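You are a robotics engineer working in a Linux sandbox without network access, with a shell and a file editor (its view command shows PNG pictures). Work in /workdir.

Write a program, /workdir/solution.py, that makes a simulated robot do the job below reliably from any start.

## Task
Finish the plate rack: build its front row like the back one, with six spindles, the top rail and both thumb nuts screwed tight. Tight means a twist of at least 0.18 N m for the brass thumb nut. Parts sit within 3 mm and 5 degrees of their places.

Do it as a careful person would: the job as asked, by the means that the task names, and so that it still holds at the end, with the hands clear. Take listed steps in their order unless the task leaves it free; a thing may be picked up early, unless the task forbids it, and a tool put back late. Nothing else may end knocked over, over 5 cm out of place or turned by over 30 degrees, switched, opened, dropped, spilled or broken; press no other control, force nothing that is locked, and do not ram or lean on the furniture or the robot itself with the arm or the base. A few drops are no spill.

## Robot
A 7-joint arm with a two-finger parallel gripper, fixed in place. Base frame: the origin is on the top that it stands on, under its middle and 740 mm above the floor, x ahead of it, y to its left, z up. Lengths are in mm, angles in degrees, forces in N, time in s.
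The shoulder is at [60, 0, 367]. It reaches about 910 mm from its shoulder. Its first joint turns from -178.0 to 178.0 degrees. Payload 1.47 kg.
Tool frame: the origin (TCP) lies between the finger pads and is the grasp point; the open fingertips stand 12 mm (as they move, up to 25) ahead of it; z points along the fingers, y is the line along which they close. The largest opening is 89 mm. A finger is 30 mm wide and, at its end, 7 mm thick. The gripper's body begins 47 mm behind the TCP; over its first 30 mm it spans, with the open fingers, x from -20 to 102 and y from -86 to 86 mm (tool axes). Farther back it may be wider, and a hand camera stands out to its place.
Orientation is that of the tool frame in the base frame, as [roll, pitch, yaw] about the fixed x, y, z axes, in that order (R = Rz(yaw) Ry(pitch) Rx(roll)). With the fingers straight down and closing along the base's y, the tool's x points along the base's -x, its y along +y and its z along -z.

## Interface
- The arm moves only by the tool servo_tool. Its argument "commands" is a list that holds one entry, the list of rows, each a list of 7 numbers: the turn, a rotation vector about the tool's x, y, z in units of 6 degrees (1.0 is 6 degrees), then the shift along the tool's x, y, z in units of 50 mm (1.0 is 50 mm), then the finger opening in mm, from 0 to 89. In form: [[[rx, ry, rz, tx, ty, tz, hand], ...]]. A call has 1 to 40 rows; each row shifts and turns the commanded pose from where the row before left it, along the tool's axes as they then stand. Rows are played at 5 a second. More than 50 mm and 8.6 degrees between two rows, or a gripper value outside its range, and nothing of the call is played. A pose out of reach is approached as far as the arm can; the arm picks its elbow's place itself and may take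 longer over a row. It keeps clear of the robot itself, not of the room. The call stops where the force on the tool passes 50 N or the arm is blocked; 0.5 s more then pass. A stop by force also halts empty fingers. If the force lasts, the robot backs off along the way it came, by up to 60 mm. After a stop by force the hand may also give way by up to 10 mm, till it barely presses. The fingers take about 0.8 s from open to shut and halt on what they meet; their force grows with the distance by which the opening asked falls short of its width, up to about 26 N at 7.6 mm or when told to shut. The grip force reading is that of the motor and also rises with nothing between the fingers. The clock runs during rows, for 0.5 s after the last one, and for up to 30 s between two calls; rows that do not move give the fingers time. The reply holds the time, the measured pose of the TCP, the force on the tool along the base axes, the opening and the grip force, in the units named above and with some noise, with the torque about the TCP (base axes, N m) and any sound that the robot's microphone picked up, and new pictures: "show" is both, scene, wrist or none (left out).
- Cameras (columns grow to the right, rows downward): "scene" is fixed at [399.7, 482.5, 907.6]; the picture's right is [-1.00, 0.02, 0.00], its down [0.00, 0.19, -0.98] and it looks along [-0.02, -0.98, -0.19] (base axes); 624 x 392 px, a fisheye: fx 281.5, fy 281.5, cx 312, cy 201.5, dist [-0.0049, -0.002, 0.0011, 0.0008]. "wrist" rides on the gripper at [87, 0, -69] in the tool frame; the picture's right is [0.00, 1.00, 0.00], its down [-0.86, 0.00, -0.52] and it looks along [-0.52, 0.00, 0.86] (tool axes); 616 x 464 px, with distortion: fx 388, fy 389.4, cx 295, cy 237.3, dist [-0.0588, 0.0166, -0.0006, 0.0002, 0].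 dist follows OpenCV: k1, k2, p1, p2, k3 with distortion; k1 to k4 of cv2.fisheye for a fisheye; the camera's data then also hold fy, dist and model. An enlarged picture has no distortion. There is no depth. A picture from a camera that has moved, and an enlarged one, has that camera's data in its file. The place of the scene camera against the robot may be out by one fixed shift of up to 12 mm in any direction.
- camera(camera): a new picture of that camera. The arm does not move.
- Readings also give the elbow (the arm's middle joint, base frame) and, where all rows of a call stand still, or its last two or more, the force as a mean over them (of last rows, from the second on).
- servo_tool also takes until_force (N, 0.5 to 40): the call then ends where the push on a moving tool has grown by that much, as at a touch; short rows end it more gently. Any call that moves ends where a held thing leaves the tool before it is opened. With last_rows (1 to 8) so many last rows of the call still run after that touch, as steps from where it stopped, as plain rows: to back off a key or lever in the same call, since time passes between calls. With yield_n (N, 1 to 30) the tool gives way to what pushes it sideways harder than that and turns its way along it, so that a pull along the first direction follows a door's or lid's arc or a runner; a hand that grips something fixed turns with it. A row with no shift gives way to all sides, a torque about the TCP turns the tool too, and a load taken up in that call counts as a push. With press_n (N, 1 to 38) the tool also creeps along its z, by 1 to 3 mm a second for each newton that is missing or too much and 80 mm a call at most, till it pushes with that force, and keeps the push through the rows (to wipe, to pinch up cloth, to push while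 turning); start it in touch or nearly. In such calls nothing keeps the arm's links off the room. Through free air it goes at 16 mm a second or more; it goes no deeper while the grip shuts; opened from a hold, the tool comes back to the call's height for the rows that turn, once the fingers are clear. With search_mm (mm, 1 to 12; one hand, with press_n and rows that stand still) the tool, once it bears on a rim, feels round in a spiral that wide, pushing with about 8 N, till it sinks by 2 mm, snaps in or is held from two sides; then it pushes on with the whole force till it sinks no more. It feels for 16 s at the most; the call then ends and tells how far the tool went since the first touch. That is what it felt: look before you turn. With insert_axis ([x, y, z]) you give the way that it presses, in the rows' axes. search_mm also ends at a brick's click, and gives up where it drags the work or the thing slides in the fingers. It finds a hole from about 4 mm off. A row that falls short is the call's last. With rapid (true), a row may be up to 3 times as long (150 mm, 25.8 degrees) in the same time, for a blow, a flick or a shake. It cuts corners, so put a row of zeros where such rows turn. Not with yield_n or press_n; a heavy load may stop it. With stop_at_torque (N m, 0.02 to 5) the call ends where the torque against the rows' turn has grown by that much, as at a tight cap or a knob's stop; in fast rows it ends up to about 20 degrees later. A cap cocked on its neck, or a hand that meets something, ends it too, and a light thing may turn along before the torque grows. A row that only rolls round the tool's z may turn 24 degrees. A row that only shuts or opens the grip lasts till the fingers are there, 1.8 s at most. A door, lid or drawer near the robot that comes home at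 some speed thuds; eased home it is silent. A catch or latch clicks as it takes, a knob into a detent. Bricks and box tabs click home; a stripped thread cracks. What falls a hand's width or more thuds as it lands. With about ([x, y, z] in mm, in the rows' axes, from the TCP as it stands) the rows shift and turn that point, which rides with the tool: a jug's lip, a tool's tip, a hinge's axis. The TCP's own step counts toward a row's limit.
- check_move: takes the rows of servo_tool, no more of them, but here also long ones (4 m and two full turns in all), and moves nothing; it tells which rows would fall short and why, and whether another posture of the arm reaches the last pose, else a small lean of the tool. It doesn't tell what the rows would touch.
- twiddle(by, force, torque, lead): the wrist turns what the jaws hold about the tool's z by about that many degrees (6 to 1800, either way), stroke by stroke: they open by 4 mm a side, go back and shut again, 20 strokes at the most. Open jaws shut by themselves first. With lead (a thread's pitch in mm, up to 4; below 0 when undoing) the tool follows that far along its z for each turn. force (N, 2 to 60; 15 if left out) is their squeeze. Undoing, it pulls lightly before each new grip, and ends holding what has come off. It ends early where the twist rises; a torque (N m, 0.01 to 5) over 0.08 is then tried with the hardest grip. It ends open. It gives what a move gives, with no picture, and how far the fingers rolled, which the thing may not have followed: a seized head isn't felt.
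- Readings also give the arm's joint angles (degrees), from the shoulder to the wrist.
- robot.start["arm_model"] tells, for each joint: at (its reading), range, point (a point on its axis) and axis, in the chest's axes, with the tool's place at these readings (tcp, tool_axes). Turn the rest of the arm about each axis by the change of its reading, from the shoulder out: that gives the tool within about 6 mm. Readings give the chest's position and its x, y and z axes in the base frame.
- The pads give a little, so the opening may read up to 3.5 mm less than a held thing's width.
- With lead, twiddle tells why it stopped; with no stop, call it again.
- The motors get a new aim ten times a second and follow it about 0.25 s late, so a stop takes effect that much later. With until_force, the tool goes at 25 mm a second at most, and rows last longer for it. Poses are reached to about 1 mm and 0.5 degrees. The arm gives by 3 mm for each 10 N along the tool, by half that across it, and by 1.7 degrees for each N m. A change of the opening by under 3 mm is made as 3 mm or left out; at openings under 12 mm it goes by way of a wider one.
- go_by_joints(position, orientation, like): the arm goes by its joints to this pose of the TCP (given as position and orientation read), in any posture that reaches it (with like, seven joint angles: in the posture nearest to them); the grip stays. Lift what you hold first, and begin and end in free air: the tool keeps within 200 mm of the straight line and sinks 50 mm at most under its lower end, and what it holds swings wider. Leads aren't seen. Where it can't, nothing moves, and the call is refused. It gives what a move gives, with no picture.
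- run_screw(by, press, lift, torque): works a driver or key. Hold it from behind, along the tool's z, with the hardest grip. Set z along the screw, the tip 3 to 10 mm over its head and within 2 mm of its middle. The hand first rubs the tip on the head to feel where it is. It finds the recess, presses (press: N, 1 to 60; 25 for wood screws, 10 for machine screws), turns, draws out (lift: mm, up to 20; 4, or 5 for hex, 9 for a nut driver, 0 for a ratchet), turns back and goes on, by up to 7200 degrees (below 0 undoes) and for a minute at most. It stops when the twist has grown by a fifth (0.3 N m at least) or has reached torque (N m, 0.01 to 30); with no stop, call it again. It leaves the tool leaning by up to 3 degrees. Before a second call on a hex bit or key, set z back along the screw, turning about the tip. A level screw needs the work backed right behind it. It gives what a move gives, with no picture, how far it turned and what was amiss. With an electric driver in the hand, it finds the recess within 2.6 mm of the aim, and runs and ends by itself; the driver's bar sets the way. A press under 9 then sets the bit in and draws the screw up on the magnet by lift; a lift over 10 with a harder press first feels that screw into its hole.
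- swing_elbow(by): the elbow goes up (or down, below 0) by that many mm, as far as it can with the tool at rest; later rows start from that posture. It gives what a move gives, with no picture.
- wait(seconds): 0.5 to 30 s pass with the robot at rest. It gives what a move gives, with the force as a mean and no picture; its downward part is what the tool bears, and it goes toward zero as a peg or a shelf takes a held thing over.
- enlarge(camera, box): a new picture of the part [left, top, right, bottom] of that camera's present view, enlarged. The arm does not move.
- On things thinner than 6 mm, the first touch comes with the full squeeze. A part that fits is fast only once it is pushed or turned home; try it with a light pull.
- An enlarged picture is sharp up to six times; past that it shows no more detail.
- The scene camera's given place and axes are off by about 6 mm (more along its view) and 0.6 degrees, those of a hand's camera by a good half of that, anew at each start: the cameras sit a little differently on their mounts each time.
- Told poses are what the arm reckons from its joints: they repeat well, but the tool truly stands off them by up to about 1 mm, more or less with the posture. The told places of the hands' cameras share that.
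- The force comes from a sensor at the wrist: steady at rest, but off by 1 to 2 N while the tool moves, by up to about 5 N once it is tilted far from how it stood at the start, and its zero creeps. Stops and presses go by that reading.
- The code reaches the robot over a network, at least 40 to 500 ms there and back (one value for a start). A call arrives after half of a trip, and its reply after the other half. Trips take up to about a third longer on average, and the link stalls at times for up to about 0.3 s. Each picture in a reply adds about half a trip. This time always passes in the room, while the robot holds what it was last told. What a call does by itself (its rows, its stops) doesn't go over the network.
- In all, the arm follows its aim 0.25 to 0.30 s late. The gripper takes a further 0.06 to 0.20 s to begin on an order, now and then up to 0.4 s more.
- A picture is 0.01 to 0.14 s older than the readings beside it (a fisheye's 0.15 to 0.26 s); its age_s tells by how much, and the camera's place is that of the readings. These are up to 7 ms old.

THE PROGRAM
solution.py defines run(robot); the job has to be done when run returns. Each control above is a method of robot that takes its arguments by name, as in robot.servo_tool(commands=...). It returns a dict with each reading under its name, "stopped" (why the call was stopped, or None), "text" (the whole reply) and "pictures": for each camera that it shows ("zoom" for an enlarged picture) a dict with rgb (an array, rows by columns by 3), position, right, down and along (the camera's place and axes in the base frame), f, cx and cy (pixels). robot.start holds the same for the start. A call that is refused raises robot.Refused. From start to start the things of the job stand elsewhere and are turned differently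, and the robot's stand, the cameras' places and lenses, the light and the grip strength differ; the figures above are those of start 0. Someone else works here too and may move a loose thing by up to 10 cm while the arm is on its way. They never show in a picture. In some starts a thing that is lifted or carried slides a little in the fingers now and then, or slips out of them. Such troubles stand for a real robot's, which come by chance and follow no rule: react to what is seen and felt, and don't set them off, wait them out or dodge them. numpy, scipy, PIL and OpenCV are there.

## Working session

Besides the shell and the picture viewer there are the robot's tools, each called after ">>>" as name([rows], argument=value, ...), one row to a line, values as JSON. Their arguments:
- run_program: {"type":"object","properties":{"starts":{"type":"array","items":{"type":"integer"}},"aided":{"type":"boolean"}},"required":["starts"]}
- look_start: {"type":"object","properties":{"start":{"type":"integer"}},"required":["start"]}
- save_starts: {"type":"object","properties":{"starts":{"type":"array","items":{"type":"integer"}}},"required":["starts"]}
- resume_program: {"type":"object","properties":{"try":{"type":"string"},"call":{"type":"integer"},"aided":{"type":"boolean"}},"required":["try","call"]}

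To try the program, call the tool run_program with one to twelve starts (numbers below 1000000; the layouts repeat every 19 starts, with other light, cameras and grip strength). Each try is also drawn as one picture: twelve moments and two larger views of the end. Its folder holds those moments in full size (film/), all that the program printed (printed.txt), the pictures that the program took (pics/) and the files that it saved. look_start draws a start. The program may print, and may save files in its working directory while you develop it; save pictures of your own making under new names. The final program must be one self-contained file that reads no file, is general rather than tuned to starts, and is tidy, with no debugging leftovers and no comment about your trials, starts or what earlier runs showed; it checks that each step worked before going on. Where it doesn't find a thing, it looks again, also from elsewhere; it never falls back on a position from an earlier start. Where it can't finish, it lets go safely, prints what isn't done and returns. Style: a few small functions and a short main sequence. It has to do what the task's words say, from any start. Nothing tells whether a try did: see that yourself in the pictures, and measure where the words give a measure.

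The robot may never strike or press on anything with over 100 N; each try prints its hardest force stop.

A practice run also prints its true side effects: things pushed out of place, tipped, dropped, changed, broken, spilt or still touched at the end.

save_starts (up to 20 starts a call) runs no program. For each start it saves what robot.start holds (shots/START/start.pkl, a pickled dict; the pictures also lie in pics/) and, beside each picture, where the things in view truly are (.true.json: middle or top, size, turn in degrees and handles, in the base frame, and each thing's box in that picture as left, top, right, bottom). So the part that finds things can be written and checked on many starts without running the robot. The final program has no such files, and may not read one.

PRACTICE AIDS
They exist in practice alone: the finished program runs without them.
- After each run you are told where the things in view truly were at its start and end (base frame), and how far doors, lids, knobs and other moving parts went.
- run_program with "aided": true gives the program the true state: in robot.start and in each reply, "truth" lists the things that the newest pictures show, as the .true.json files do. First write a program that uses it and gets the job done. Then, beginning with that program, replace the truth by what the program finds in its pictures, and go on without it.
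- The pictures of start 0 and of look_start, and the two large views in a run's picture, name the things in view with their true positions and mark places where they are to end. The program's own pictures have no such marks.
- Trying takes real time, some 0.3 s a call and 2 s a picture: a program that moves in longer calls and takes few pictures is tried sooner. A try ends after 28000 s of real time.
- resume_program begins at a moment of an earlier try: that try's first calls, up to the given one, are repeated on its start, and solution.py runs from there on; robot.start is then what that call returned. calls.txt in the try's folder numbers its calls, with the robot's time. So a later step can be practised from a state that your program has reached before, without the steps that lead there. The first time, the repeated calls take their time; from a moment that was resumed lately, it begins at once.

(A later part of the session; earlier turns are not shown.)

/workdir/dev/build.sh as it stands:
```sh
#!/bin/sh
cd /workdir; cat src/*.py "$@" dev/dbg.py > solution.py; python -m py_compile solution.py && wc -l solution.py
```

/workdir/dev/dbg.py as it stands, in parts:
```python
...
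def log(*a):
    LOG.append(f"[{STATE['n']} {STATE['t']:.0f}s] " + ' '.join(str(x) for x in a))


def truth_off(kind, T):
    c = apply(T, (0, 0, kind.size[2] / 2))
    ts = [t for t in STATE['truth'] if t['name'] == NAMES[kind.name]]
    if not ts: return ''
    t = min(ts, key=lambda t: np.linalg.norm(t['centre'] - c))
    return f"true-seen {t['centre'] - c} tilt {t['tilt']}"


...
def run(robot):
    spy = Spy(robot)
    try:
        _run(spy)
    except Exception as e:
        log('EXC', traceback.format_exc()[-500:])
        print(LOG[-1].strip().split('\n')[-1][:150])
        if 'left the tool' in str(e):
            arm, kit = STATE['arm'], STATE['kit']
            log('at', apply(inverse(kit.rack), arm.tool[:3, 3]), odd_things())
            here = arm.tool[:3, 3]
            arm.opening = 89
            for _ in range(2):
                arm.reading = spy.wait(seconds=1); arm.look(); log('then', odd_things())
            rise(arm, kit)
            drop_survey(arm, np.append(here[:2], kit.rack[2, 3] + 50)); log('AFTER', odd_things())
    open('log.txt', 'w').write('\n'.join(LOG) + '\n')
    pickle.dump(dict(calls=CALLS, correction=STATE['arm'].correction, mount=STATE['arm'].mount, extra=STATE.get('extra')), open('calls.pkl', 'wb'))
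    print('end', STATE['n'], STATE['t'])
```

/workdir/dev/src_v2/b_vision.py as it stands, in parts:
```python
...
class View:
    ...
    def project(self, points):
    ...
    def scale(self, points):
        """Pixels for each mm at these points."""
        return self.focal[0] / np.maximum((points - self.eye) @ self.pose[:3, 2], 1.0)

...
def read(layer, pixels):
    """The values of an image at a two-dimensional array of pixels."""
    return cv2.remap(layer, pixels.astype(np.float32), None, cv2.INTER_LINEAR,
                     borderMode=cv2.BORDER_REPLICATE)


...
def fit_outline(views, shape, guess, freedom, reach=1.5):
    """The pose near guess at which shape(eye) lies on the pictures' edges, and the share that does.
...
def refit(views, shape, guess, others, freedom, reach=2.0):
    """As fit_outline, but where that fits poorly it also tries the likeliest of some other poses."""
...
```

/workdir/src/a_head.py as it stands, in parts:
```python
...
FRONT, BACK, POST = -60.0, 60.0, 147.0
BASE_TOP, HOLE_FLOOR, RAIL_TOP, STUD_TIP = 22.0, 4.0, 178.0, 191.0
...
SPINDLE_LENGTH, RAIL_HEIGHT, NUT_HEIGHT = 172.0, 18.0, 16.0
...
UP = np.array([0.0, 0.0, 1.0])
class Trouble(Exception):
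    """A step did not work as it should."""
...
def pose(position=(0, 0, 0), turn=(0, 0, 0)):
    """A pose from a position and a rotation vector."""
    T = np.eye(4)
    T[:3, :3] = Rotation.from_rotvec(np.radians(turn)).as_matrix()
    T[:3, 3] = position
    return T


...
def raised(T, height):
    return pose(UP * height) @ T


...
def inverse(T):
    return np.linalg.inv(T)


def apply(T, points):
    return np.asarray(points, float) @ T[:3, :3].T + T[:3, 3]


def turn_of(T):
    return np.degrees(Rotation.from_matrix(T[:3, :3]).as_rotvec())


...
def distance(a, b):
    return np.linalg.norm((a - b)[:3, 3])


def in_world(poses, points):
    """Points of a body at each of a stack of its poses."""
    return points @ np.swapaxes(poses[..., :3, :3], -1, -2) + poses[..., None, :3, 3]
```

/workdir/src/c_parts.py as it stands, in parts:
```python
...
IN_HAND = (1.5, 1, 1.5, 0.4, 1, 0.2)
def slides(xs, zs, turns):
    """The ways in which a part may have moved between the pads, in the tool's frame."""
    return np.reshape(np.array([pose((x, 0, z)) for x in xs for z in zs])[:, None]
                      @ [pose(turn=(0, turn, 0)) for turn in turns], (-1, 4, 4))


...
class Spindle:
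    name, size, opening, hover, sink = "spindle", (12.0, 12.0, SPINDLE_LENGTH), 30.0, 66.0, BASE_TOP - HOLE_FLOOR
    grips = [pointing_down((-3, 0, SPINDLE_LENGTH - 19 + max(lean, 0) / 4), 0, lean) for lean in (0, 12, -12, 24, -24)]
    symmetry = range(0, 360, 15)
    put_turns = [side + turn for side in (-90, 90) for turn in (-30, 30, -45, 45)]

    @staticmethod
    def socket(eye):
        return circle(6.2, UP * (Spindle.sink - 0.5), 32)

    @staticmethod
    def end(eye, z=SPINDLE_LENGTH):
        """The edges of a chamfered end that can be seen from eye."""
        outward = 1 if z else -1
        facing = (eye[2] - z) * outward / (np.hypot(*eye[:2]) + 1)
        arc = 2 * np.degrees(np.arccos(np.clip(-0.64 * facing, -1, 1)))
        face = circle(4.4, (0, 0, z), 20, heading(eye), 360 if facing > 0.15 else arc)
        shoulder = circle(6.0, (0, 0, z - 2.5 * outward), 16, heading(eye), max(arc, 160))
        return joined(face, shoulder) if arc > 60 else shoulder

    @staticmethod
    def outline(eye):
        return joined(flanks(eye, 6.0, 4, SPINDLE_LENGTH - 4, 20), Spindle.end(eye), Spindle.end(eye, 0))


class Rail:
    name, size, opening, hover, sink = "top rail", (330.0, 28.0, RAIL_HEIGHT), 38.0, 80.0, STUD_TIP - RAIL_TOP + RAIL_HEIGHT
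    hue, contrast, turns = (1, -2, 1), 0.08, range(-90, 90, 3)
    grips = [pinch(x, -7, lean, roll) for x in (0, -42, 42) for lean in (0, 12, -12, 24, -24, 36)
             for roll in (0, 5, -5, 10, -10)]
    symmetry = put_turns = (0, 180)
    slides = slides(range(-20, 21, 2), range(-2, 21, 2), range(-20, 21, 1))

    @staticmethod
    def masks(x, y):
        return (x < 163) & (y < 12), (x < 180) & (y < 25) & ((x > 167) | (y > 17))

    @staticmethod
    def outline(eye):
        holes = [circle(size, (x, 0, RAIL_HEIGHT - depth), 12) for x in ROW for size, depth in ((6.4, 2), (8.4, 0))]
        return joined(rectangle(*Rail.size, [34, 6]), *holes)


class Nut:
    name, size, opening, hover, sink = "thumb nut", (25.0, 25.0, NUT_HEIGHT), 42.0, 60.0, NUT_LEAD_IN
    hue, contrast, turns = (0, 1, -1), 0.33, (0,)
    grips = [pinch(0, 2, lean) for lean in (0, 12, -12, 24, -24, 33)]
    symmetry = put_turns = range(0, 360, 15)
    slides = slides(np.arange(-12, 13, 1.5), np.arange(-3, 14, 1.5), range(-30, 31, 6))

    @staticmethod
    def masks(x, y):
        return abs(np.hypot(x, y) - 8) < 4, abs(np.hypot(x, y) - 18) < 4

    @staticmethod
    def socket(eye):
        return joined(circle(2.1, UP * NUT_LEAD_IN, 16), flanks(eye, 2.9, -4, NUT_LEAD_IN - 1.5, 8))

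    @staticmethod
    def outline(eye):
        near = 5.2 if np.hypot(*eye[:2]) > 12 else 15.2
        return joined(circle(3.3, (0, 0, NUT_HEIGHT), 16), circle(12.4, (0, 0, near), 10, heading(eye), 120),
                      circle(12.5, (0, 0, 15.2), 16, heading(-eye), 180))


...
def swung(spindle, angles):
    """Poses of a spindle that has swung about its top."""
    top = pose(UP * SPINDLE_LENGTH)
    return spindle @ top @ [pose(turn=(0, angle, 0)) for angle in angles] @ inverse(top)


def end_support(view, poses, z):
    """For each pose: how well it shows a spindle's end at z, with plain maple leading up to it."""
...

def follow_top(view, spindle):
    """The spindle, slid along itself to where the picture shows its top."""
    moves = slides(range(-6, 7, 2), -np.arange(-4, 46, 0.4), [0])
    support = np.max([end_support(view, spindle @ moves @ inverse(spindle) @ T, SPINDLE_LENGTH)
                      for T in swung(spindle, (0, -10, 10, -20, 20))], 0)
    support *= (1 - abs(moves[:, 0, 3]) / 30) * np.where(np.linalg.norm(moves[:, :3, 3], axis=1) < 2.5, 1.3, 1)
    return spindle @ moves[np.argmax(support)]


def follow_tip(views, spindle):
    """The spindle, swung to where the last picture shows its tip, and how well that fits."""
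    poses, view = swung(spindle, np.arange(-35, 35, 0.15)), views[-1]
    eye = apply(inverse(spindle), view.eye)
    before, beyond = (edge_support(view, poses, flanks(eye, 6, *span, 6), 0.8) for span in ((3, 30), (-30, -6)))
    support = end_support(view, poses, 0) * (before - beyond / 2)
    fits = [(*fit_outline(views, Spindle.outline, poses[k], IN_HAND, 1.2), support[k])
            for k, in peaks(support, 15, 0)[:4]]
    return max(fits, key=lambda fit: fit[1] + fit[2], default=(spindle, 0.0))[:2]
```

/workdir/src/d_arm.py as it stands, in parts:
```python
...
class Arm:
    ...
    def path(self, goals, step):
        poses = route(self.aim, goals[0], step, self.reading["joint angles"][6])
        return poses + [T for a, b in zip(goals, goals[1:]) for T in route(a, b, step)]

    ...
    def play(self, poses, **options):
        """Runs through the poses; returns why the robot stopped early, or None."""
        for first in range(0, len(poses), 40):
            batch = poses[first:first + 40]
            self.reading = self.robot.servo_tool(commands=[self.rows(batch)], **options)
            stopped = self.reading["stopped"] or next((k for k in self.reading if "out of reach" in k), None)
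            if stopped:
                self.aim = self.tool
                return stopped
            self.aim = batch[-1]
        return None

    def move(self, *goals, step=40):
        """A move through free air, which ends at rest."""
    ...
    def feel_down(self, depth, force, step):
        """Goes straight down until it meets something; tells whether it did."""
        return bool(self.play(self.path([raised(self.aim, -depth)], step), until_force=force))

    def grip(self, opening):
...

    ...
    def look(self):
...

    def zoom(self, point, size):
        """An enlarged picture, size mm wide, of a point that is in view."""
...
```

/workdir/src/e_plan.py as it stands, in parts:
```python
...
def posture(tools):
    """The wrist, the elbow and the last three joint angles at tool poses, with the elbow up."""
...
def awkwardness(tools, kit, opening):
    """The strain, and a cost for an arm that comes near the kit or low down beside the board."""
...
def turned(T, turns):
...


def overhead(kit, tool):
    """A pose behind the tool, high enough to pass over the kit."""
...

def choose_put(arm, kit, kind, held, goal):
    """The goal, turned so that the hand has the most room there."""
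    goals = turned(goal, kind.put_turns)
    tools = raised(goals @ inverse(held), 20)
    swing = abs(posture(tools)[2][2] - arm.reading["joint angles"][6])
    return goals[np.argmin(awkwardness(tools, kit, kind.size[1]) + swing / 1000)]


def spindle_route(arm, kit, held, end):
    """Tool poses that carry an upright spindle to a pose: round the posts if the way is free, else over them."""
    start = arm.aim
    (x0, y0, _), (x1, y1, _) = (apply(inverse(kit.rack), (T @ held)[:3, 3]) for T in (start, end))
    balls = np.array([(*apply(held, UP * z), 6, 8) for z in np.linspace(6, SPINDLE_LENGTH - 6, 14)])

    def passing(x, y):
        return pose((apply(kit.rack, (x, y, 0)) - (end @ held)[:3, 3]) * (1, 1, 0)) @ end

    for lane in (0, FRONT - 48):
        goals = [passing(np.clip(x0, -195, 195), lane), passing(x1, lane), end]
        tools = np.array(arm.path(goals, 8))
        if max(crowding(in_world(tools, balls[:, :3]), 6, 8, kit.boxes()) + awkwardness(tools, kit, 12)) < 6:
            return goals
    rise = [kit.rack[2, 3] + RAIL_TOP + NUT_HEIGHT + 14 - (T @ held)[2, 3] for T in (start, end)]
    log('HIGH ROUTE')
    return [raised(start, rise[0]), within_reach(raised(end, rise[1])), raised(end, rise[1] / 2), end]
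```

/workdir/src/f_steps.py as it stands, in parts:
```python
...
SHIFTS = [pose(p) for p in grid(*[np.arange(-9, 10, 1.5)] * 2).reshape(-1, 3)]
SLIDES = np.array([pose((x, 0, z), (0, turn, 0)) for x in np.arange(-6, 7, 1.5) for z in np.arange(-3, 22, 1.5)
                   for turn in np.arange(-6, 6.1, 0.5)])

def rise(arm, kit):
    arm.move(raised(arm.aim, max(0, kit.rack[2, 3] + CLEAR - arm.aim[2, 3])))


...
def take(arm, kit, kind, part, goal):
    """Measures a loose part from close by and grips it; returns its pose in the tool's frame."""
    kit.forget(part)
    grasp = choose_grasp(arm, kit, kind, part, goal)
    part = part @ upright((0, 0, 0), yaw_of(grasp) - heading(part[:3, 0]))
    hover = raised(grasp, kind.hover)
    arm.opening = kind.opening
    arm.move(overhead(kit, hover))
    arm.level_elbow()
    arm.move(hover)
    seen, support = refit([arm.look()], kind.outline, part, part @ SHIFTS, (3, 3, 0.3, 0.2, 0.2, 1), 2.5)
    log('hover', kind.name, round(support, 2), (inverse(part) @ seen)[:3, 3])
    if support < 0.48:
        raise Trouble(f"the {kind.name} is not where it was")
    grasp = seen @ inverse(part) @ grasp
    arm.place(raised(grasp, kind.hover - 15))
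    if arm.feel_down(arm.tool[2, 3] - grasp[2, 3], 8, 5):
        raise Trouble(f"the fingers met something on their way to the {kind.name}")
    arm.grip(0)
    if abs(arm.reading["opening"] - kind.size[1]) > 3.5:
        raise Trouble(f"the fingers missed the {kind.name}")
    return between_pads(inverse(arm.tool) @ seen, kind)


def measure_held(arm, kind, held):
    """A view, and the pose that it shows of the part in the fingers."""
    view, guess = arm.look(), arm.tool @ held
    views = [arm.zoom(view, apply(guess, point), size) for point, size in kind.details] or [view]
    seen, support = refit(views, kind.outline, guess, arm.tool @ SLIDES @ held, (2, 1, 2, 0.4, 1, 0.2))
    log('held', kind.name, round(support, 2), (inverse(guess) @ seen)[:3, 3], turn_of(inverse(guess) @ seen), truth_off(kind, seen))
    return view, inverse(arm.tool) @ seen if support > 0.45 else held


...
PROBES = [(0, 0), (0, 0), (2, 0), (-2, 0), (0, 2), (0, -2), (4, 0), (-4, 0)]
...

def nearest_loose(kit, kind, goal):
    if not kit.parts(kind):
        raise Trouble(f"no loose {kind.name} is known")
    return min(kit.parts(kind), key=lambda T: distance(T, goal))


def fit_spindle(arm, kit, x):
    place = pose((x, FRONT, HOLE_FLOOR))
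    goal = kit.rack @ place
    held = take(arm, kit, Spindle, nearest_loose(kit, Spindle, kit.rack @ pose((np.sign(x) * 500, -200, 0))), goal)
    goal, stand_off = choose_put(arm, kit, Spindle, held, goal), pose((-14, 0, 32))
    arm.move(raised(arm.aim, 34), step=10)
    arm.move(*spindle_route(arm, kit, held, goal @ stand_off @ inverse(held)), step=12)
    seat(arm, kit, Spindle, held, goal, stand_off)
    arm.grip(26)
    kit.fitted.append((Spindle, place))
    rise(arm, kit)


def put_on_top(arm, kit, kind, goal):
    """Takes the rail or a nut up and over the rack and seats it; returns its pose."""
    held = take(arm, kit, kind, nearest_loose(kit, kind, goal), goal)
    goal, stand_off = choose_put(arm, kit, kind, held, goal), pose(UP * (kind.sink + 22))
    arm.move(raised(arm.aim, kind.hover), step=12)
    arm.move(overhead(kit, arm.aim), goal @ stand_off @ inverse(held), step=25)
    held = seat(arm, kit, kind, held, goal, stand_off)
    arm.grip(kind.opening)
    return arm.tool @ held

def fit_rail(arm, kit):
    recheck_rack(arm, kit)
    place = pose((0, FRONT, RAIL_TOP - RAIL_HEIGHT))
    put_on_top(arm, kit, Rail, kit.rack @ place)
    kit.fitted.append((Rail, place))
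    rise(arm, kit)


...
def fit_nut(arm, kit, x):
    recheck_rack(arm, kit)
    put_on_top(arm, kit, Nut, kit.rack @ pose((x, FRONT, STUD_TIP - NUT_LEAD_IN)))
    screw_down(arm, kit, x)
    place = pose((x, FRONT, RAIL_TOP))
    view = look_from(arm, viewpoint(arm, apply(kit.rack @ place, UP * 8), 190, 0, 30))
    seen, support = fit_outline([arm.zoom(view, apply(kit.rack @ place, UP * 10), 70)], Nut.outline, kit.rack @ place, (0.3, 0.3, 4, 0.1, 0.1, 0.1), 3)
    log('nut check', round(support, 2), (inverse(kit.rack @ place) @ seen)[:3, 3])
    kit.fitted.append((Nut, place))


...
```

```bash
cd /workdir && python - <<'E'
p='src/c_parts.py'; s=open(p).read()
old=s[s.index("def follow_top"):s.index("def follow_tip")]
s=s.replace(old,'''def follow_top(view, spindle):
    """The spindle, slid along itself to where the picture shows its top."""
    moves = slides(range(-6, 7, 2), -np.arange(-4, 46, 0.4), [0])
    support = np.max([end_support(view, spindle @ moves @ inverse(spindle) @ T, SPINDLE_LENGTH)
                      for T in swung(spindle, (0, -10, 10, -20, 20))], 0)
    rows = view.project(in_world(spindle @ moves, UP[None] * SPINDLE_LENGTH))[:, 0, 1]
    top, aside = apply(spindle, UP * SPINDLE_LENGTH), abs(moves[:, 0, 3])
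    unmoved = abs(rows - view.project(top)[1]) < 1.5 * view.scale(top)
    best = np.argmax(support * (1 - aside / 30) * np.where(unmoved, 1.3, 1))
    return spindle if unmoved[best] else spindle @ moves[np.argmin(abs(rows - rows[best]) + 99 * aside)]


''')
s=s.replace('''    symmetry = range(0, 360, 15)
    put_turns = [side''','''    symmetry, stand_off = range(0, 360, 15), (0, 14, 32)
    put_turns = [side''')
s=s.replace('''    symmetry = put_turns = (0, 180)
''','''    symmetry = put_turns = (0, 180)
    stand_off = (0, 0, 53)
''').replace('''    symmetry = put_turns = range(0, 360, 15)
''','''    symmetry = put_turns = range(0, 360, 15)
    stand_off = (0, 0, 29)
''')
open(p,'w').write(s)

p='src/d_arm.py'; s=open(p).read()
s=s.replace('''            if stopped:
                self.aim = self.tool
                return stopped
            self.aim = batch[-1]
''','''            self.aim = self.tool if stopped else batch[-1]
            if "left the tool" in (stopped or "") or (self.opening == 0 and self.reading["opening"] < 5):
                raise Trouble("the fingers are empty")
            if stopped:
                return stopped
''')
open(p,'w').write(s)

p='src/e_plan.py'; s=open(p).read()
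old=s[s.index("def choose_put"):s.index("def spindle_route")]
s=s.replace(old,'''def stand_off(kit, kind, goal):
    """Where a held part waits while it is measured: above its goal, or aside towards the rack's middle."""
    return goal @ pose(np.multiply(kind.stand_off, (1, np.sign(goal[:3, 1] @ kit.rack[:3, 1]), 1)))


def choose_put(arm, kit, kind, held, goal):
    """The goal, turned so that the hand has the most room there."""
    goals = turned(goal, kind.put_turns)
    tools = np.array([[T, stand_off(kit, kind, T)] for T in goals]) @ inverse(held)
    swing = abs(posture(tools[:, 0])[2][2] - arm.reading["joint angles"][6])
    return goals[np.argmin(awkwardness(tools, kit, kind.size[1]).sum(1) + swing / 500)]


''')
open(p,'w').write(s)

p='src/f_steps.py'; s=open(p).read()
a=s.index("SLIDES = np.array("); b=s.index("def rise(")
s=s[:a].rstrip('\n')+"\nPROBES = [(0, 0), (0, 0), (1.2, 0), (-1.2, 0), (0, 0), (0, 1), (0, -1), (2.4, 0), (-2.4, 0), (0, 0), (4, 0), (-4, 0)]\n\n\n"+s[b:]
s=s.replace('''    seen, support = refit([arm.look()], kind.outline, part, part @ SHIFTS, (3, 3, 0.3, 0.2, 0.2, 1), 2.5)''','''    seen, support = refit([arm.look()], kind.outline, part, part @ SHIFTS, (2, 2, 0.3, 0.2, 0.2, 1))''')
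s=s.replace("if support < 0.48:","if support < 0.45:")
a=s.index("def measure_held"); b=s.index("def nearest_loose")
s=s[:a]+'''def watch_spindle(arm, held, doubtful=False):
    """A view of the finger gap, and the held spindle's pose, measured anew if it has slid."""
    gap, before = arm.zoom(apply(arm.tool, (3, 0, 0)), 75), arm.tool @ held
    spindle = follow_top(gap, before)
    if spindle is before and not doubtful:
        return gap, held
    seen, share = follow_tip([gap, arm.zoom(apply(arm.tool, UP * 115), 180)], spindle)
    log('SLID', (inverse(before) @ spindle)[:3, 3], round(share, 2), (inverse(before) @ seen)[:3, 3], truth_off(Spindle, seen))
    return gap, inverse(arm.tool) @ (seen if share > 0.6 else spindle)


def measure_spindle(arm, held):
    for doubtful in (False, True):
        gap, held = watch_spindle(arm, held, doubtful)
        views = [gap, arm.zoom((arm.tool @ held)[:3, 3], 70)]
        seen, share = fit_outline(views, Spindle.outline, arm.tool @ held, IN_HAND, 2.0)
        log('tip', end_support(views[1], seen[None], 0))
        if share > 0.6 and end_support(views[1], seen[None], 0) > 0.12:
            break
    return seen, share


def measure_held(arm, kind, held):
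    """The pose in the tool's frame that the pictures show of the part in the fingers."""
    guess = arm.tool @ held
    if kind is Spindle:
        seen, share = measure_spindle(arm, held)
    else:
        view = arm.zoom(apply(guess, UP * 10), 75) if kind is Nut else arm.look()
        seen, share = refit([view], kind.outline, guess, arm.tool @ kind.slides @ held, IN_HAND)
    log('held', kind.name, round(share, 2), (inverse(guess) @ seen)[:3, 3], turn_of(inverse(guess) @ seen), truth_off(kind, seen))
    return inverse(arm.tool) @ seen if share > 0.45 else held


def measure_socket(arm, kind, goal):
    """The goal, moved to where the camera shows its hole or stud."""
    if kind is Rail:
        return goal
    view = arm.zoom(apply(goal, UP * kind.sink), 50)
    seen, share = refit([view], kind.socket, goal, goal @ SHIFTS, (3, 3, 0.01, 0.01, 0.01, 0.01))
    log('socket', round(share, 2), (inverse(goal) @ seen)[:3, 3])
    return seen if share > 0.6 else goal


def lower_into(arm, kind, held, goal):
    """Lowers the held part straight onto its goal; tells whether it went all the way."""
    arm.place(raised(goal, kind.sink + 4) @ inverse(held), held[:3, 3])
    short = kind.sink + 4
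    for force in (5, 12):
        met = arm.feel_down(short + 6, force, 1.3)
        short = (arm.tool @ held)[2, 3] - goal[2, 3]
        log('lowered', kind.name, met, round(short, 1), arm.reading['ft_force'])
        if not 3 < short < kind.sink - 1:
            break
    return met and abs(short) < 3.5


def seat(arm, kit, kind, held, goal):
    """Brings a held part into its place from a pose nearby, trying round it if it meets a rim."""
    for probe in PROBES:
        before, held = held, measure_held(arm, kind, held)
        if distance(before, held) < 5:
            goal = measure_socket(arm, kind, goal)
            if lower_into(arm, kind, held, goal @ pose((*probe, 0))):
                return held
        waiting = stand_off(kit, kind, goal)
        arm.move(raised(arm.aim, waiting[2, 3] - (arm.aim @ held)[2, 3]), waiting @ inverse(held), step=12)
    raise Trouble(f"the {kind.name} does not go into its place")


def carry_spindle(arm, kit, held, place):
    """Carries a spindle to its hole, watching it on the way; returns its pose in the fingers and its goal."""
    for _ in range(8):
        goal = choose_put(arm, kit, Spindle, held, place)
        waiting = stand_off(kit, Spindle, goal)
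        arm.move(raised(arm.aim, waiting[2, 3] - (arm.aim @ held)[2, 3]), step=10)
        way = arm.path(spindle_route(arm, kit, held, waiting @ inverse(held)), 12)
        while way:
            before, (_, held) = held, watch_spindle(arm, held)
            if distance(before, held) > 5:
                break
            count = 1 + sum(distance(T @ held, arm.aim @ held) < 35 for T in way[:12])
            arm.move(*way[:count], step=15)
            way = way[count:]
        else:
            return held, goal
    raise Trouble("the spindle keeps sliding")


'''+s[b:]
a=s.index("def fit_spindle"); b=s.index("def fit_rail")
s=s[:a]+'''def fit_spindle(arm, kit, x):
    place = pose((x, FRONT, HOLE_FLOOR))
    held = take(arm, kit, Spindle, nearest_loose(kit, Spindle, kit.rack @ pose((np.sign(x) * 500, -10, 0))), kit.rack @ place)
    seat(arm, kit, Spindle, *carry_spindle(arm, kit, held, kit.rack @ place))
    arm.grip(26)
    kit.fitted.append((Spindle, place))
    rise(arm, kit)


def put_on_top(arm, kit, kind, goal):
    """Takes the rail or a nut up and over the rack and seats it; returns its pose."""
    held = take(arm, kit, kind, nearest_loose(kit, kind, goal), goal)
    goal = choose_put(arm, kit, kind, held, goal)
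    arm.move(raised(arm.aim, kind.hover), step=12)
    arm.move(overhead(kit, arm.aim), stand_off(kit, kind, goal) @ inverse(held), step=25)
    held = seat(arm, kit, kind, held, goal)
    arm.grip(kind.opening)
    return arm.tool @ held


'''+s[b:]
s=s.replace("arm.zoom(view, apply(kit.rack @ place, UP * 10), 70)","arm.zoom(apply(kit.rack @ place, UP * 10), 70)")
open(p,'w').write(s)
p='dev/dbg.py'; s=open(p).read()
s=s.replace("if 'left the tool' in str(e):","if 'fingers are empty' in str(e):"); open(p,'w').write(s)
E
dev/build.sh; cat > dev/lg.sh <<'E'
#!/bin/sh
# usage: lg.sh run [pattern]
for d in /workdir/runs/$1*; do echo "== $d"; grep -E "${2:-SLID|EXC|Trouble|Error|!|HIGH|then|AFTER| at }" $d/log.txt | grep -v "twiddle" | cut -c1-${W:-200} | tail -${N:-14}; done
E
chmod +x dev/lg.sh
```

```text
1272 solution.py
```

>>> run_program(starts=[31,32,33,35,36,38,39,40], aided=true)

```text
start 31: the program ran to its end; ended at 761 s after 317 calls; force stops 0; side effects: none; picture: runs/024_start31/film.png
truly, at the start (base frame, mm): plate rack middle [582.0, 87.0, 231.0], turned 87.0 degrees; maple spindle middle [644.0, -157.0, 220.0], turned 87.0 degrees; maple spindle middle [574.0, -153.0, 220.0], turned 87.0 degrees; maple spindle middle [504.0, -150.0, 220.0], turned 87.0 degrees; maple spindle middle [669.0, 322.0, 220.0], turned 87.0 degrees; maple spindle middle [599.0, 326.0, 220.0], turned 87.0 degrees; maple spindle middle [529.0, 330.0, 220.0], turned 87.0 degrees; walnut top rail middle [737.0, 79.0, 153.0], turned 87.0 degrees; brass thumb nut middle [710.0, -177.0, 142.0], turned 154.0 degrees; brass thumb nut middle [744.0, 319.0, 142.0], turned 87.0 degrees; plate rack kit board middle [617.0, 85.0, 139.0], turned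 87.0 degrees
truly, at the end (base frame, mm): plate rack middle [582.0, 87.0, 231.0], turned 87.0 degrees; maple spindle middle [638.0, 21.0, 224.0], turned 132.0 degrees; maple spindle middle [640.0, 63.0, 224.0], turned 132.0 degrees; maple spindle middle [636.0, -21.0, 224.0], turned 147.0 degrees; maple spindle middle [645.0, 147.0, 224.0], turned 87.0 degrees; maple spindle middle [643.0, 105.0, 224.0], turned 87.0 degrees; maple spindle middle [647.0, 189.0, 224.0], turned 87.0 degrees; walnut top rail middle [642.0, 84.0, 303.0], turned 87.0 degrees; brass thumb nut middle [634.0, -63.0, 320.0], turned 147.0 degrees; brass thumb nut middle [649.0, 231.0, 320.0], turned 96.0 degrees; plate rack kit board middle [617.0, 85.0, 139.0], turned 87.0 degrees
end 317 760.4

start 32: the program ran to its end; ended at 940 s after 325 calls; force stops 0; side effects: none; picture: runs/024_start32/film.png
truly, at the start (base frame, mm): plate rack middle [589.0, 2.0, 111.0], turned -134.0 degrees; maple spindle middle [701.0, 227.0, 100.0], turned -134.0 degrees; maple spindle middle [751.0, 179.0, 100.0], turned -134.0 degrees; maple spindle middle [802.0, 130.0, 100.0], turned -134.0 degrees; maple spindle middle [369.0, -120.0, 100.0], turned -134.0 degrees; maple spindle middle [419.0, -168.0, 100.0], turned -134.0 degrees; maple spindle middle [470.0, -217.0, 100.0], turned -134.0 degrees; walnut top rail middle [477.0, 109.0, 33.0], turned -134.0 degrees; brass thumb nut middle [629.0, 288.0, 22.0], turned 123.0 degrees; brass thumb nut middle [315.0, -68.0, 22.0], turned -134.0 degrees; plate rack kit board middle [564.0, 26.0, 19.0], turned -134.0 degrees
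truly, at the end (base frame, mm): plate rack middle [588.0, 2.0, 111.0], turned -134.0 degrees; maple spindle middle [588.0, 89.0, 104.0], turned -148.0 degrees; maple spindle middle [559.0, 58.0, 104.0], turned -163.0 degrees; maple spindle middle [617.0, 119.0, 104.0], turned -58.0 degrees; maple spindle middle [501.0, -2.0, 104.0], turned -119.0 degrees; maple spindle middle [530.0, 28.0, 104.0], turned -103.0 degrees; maple spindle middle [472.0, -33.0, 104.0], turned -103.0 degrees; walnut top rail middle [545.0, 43.0, 183.0], turned -134.0 degrees; brass thumb nut middle [646.0, 150.0, 200.0], turned 104.0 degrees; brass thumb nut middle [443.0, -64.0, 200.0], turned -122.0 degrees; plate rack kit board middle [564.0, 26.0, 19.0], turned -134.0 degrees
end 325 939.9

start 33: the program ran to its end; ended at 392 s after 236 calls; force stops 0; side effects: none; picture: runs/024_start33/film.png
truly, at the start (base frame, mm): plate rack middle [467.0, -317.0, 111.0], turned -179.0 degrees; maple spindle middle [707.0, -240.0, 100.0], turned -179.0 degrees; maple spindle middle [707.0, -310.0, 100.0], turned -179.0 degrees; maple spindle middle [708.0, -379.0, 100.0], turned -179.0 degrees; maple spindle middle [227.0, -245.0, 100.0], turned -179.0 degrees; walnut top rail middle [466.0, -162.0, 33.0], turned -179.0 degrees; brass thumb nut middle [724.0, -155.0, 22.0], turned -76.0 degrees; brass thumb nut middle [226.0, -170.0, 22.0], turned -179.0 degrees; plate rack kit board middle [467.0, -282.0, 19.0], turned -179.0 degrees
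truly, at the end (base frame, mm): plate rack middle [467.0, -317.0, 111.0], turned -179.0 degrees; maple spindle middle [530.0, -256.0, 104.0], turned 151.0 degrees; maple spindle middle [488.0, -257.0, 104.0], turned 151.0 degrees; maple spindle middle [572.0, -256.0, 104.0], turned -104.0 degrees; maple spindle middle [256.0, -390.0, 20.0], turned 1.0 degrees; maple spindle middle [446.0, -258.0, 104.0], turned -167.0 degrees; maple spindle middle [228.0, -385.0, 100.0], turned -179.0 degrees; walnut top rail middle [466.0, -162.0, 33.0], turned -179.0 degrees; brass thumb nut middle [723.0, -155.0, 22.0], turned -76.0 degrees; brass thumb nut middle [226.0, -170.0, 22.0], turned -179.0 degrees; plate rack kit board middle [467.0, -282.0, 19.0], turned -179.0 degrees
<run_path>.Trouble: the fingers are empty
end 236 390.9

start 35: the program ran to its end; ended at 558 s after 414 calls; force stops 0; side effects: plate spindle4 is still touched; picture: runs/024_start35/film.png
truly, at the start (base frame, mm): plate rack middle [550.0, 68.0, 111.0], turned -135.0 degrees; maple spindle middle [665.0, 292.0, 100.0], turned -135.0 degrees; maple spindle middle [714.0, 243.0, 100.0], turned -135.0 degrees; maple spindle middle [764.0, 194.0, 100.0], turned -135.0 degrees; maple spindle middle [328.0, -50.0, 100.0], turned -135.0 degrees; maple spindle middle [378.0, -99.0, 100.0], turned -135.0 degrees; maple spindle middle [427.0, -148.0, 100.0], turned -135.0 degrees; walnut top rail middle [439.0, 177.0, 33.0], turned -135.0 degrees; brass thumb nut middle [611.0, 345.0, 22.0], turned -135.0 degrees; brass thumb nut middle [274.0, 3.0, 22.0], turned -135.0 degrees; plate rack kit board middle [525.0, 93.0, 19.0], turned -135.0 degrees
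truly, at the end (base frame, mm): plate rack middle [550.0, 68.0, 111.0], turned -135.0 degrees; maple spindle middle [551.0, 155.0, 104.0], turned -167.0 degrees; maple spindle middle [522.0, 126.0, 104.0], turned -164.0 degrees; maple spindle middle [580.0, 185.0, 104.0], turned -149.0 degrees; maple spindle middle [465.0, 51.0, 163.0], turned -120.0 degrees; maple spindle middle [492.0, 95.0, 104.0], turned -121.0 degrees; maple spindle middle [427.0, -148.0, 100.0], turned -135.0 degrees; walnut top rail middle [439.0, 177.0, 33.0], turned -135.0 degrees; brass thumb nut middle [274.0, 3.0, 22.0], turned -135.0 degrees; plate rack kit board middle [525.0, 93.0, 19.0], turned -135.0 degrees
<run_path>.Trouble: the spindle does not go into its place
end 414 557.6

start 36: the program ran to its end; ended at 723 s after 305 calls; force stops 0; side effects: none; picture: runs/024_start36/film.png
truly, at the start (base frame, mm): plate rack middle [414.0, 417.0, 111.0], turned -89.0 degrees; maple spindle middle [405.0, 657.0, 100.0], turned -89.0 degrees; maple spindle middle [475.0, 658.0, 100.0], turned -89.0 degrees; maple spindle middle [343.0, 176.0, 100.0], turned -89.0 degrees; maple spindle middle [413.0, 177.0, 100.0], turned -89.0 degrees; maple spindle middle [483.0, 178.0, 100.0], turned -89.0 degrees; walnut top rail middle [259.0, 415.0, 33.0], turned -89.0 degrees; brass thumb nut middle [268.0, 175.0, 22.0], turned -89.0 degrees
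truly, at the end (base frame, mm): plate rack middle [413.0, 417.0, 111.0], turned -89.0 degrees; maple spindle middle [352.0, 479.0, 104.0], turned -103.0 degrees; maple spindle middle [353.0, 437.0, 104.0], turned -104.0 degrees; maple spindle middle [351.0, 521.0, 104.0], turned -14.0 degrees; maple spindle middle [354.0, 353.0, 104.0], turned -75.0 degrees; maple spindle middle [353.0, 395.0, 104.0], turned -75.0 degrees; maple spindle middle [355.0, 311.0, 104.0], turned -59.0 degrees; walnut top rail middle [353.0, 417.0, 183.0], turned -89.0 degrees; brass thumb nut middle [351.0, 563.0, 200.0], turned 2.0 degrees; brass thumb nut middle [355.0, 269.0, 200.0], turned -98.0 degrees; plate rack kit board middle [379.0, 417.0, 19.0], turned -89.0 degrees
end 305 723.1

start 38: the program ran to its end; ended at 918 s after 389 calls; force stops 0; side effects: none; picture: runs/024_start38/film.png
truly, at the start (base frame, mm): plate rack middle [574.0, 78.0, 231.0], turned 90.0 degrees; maple spindle middle [648.0, -163.0, 220.0], turned 90.0 degrees; maple spindle middle [578.0, -162.0, 220.0], turned 90.0 degrees; maple spindle middle [508.0, -162.0, 220.0], turned 90.0 degrees; maple spindle middle [650.0, 317.0, 220.0], turned 90.0 degrees; maple spindle middle [580.0, 318.0, 220.0], turned 90.0 degrees; maple spindle middle [510.0, 318.0, 220.0], turned 90.0 degrees; walnut top rail middle [729.0, 77.0, 153.0], turned 90.0 degrees; brass thumb nut middle [723.0, -163.0, 142.0], turned 90.0 degrees; brass thumb nut middle [725.0, 317.0, 142.0], turned 90.0 degrees; plate rack kit board middle [609.0, 77.0, 139.0], turned 90.0 degrees
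truly, at the end (base frame, mm): plate rack middle [574.0, 77.0, 231.0], turned 90.0 degrees; maple spindle middle [634.0, 14.0, 224.0], turned 135.0 degrees; maple spindle middle [634.0, 56.0, 224.0], turned 134.0 degrees; maple spindle middle [633.0, -28.0, 224.0], turned 60.0 degrees; maple spindle middle [635.0, 140.0, 224.0], turned 87.0 degrees; maple spindle middle [634.0, 98.0, 224.0], turned 89.0 degrees; maple spindle middle [635.0, 182.0, 224.0], turned 104.0 degrees; walnut top rail middle [635.0, 77.0, 303.0], turned 90.0 degrees; brass thumb nut middle [633.0, -70.0, 320.0], turned 92.0 degrees; brass thumb nut middle [635.0, 224.0, 320.0], turned 63.0 degrees; plate rack kit board middle [609.0, 77.0, 139.0], turned 90.0 degrees
end 389 917.2

start 39: the program ran to its end; ended at 786 s after 315 calls; force stops 0; side effects: none; picture: runs/024_start39/film.png
truly, at the start (base frame, mm): plate rack middle [562.0, 87.0, 231.0], turned 91.0 degrees; maple spindle middle [639.0, -152.0, 220.0], turned 91.0 degrees; maple spindle middle [569.0, -152.0, 220.0], turned 91.0 degrees; maple spindle middle [499.0, -153.0, 220.0], turned 91.0 degrees; maple spindle middle [635.0, 328.0, 220.0], turned 91.0 degrees; maple spindle middle [565.0, 327.0, 220.0], turned 91.0 degrees; maple spindle middle [495.0, 327.0, 220.0], turned 91.0 degrees; walnut top rail middle [717.0, 89.0, 153.0], turned 91.0 degrees; brass thumb nut middle [714.0, -151.0, 142.0], turned 91.0 degrees; brass thumb nut middle [710.0, 329.0, 142.0], turned 91.0 degrees; plate rack kit board middle [597.0, 88.0, 139.0], turned 91.0 degrees
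truly, at the end (base frame, mm): plate rack middle [562.0, 88.0, 231.0], turned 91.0 degrees; maple spindle middle [622.0, 25.0, 224.0], turned 133.0 degrees; maple spindle middle [622.0, 67.0, 224.0], turned 135.0 degrees; maple spindle middle [622.0, -17.0, 224.0], turned 78.0 degrees; maple spindle middle [621.0, 151.0, 224.0], turned 90.0 degrees; maple spindle middle [621.0, 109.0, 224.0], turned 88.0 degrees; maple spindle middle [621.0, 193.0, 224.0], turned 105.0 degrees; walnut top rail middle [621.0, 88.0, 303.0], turned 91.0 degrees; brass thumb nut middle [623.0, -59.0, 320.0], turned 87.0 degrees; brass thumb nut middle [620.0, 235.0, 320.0], turned 70.0 degrees; plate rack kit board middle [597.0, 88.0, 139.0], turned 91.0 degrees
end 315 785.7

start 40: the program ran to its end; ended at 772 s after 325 calls; force stops 0; side effects: none; picture: runs/024_start40/film.png
truly, at the start (base frame, mm): plate rack middle [358.0, 155.0, 111.0], turned -92.0 degrees; maple spindle middle [292.0, 398.0, 100.0], turned -92.0 degrees; maple spindle middle [362.0, 395.0, 100.0], turned -92.0 degrees; maple spindle middle [432.0, 393.0, 100.0], turned -92.0 degrees; maple spindle middle [275.0, -82.0, 100.0], turned -92.0 degrees; maple spindle middle [344.0, -84.0, 100.0], turned -92.0 degrees; maple spindle middle [414.0, -87.0, 100.0], turned -92.0 degrees; walnut top rail middle [203.0, 161.0, 33.0], turned -92.0 degrees; brass thumb nut middle [217.0, 401.0, 22.0], turned -92.0 degrees; brass thumb nut middle [200.0, -79.0, 22.0], turned -92.0 degrees; plate rack kit board middle [323.0, 157.0, 19.0], turned -92.0 degrees
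truly, at the end (base frame, mm): plate rack middle [357.0, 155.0, 111.0], turned -92.0 degrees; maple spindle middle [298.0, 220.0, 104.0], turned -107.0 degrees; maple spindle middle [297.0, 178.0, 104.0], turned -106.0 degrees; maple spindle middle [300.0, 262.0, 104.0], turned -91.0 degrees; maple spindle middle [294.0, 94.0, 104.0], turned -47.0 degrees; maple spindle middle [296.0, 136.0, 104.0], turned -47.0 degrees; maple spindle middle [293.0, 52.0, 104.0], turned -47.0 degrees; walnut top rail middle [296.0, 158.0, 183.0], turned -92.0 degrees; brass thumb nut middle [301.0, 304.0, 200.0], turned -129.0 degrees; brass thumb nut middle [292.0, 10.0, 200.0], turned -61.0 degrees; plate rack kit board middle [323.0, 157.0, 19.0], turned -92.0 degrees
end 325 771.4
```

```bash
cd /workdir && ls runs | tail -20 && cat dev/lg.sh && wc -l src/*.py dev/dbg.py
```

```text
018_start37
019_start27
020_start27
021_start22
021_start23
021_start24
021_start25
022_start26
022_start28
022_start29
022_start30
023_start30
024_start31
024_start32
024_start33
024_start35
024_start36
024_start38
024_start39
024_start40
#!/bin/sh
# usage: lg.sh run [pattern]
for d in /workdir/runs/$1*; do echo "== $d"; grep -E "${2:-SLID|EXC|Trouble|Error|!|HIGH|then|AFTER| at }" $d/log.txt | grep -v "twiddle" | cut -c1-${W:-200} | tail -${N:-14}; done
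  119 src/a_head.py
  281 src/b_vision.py
  168 src/c_parts.py
  117 src/d_arm.py
  183 src/e_plan.py
  288 src/f_steps.py
  116 dev/dbg.py
 1272 total
```

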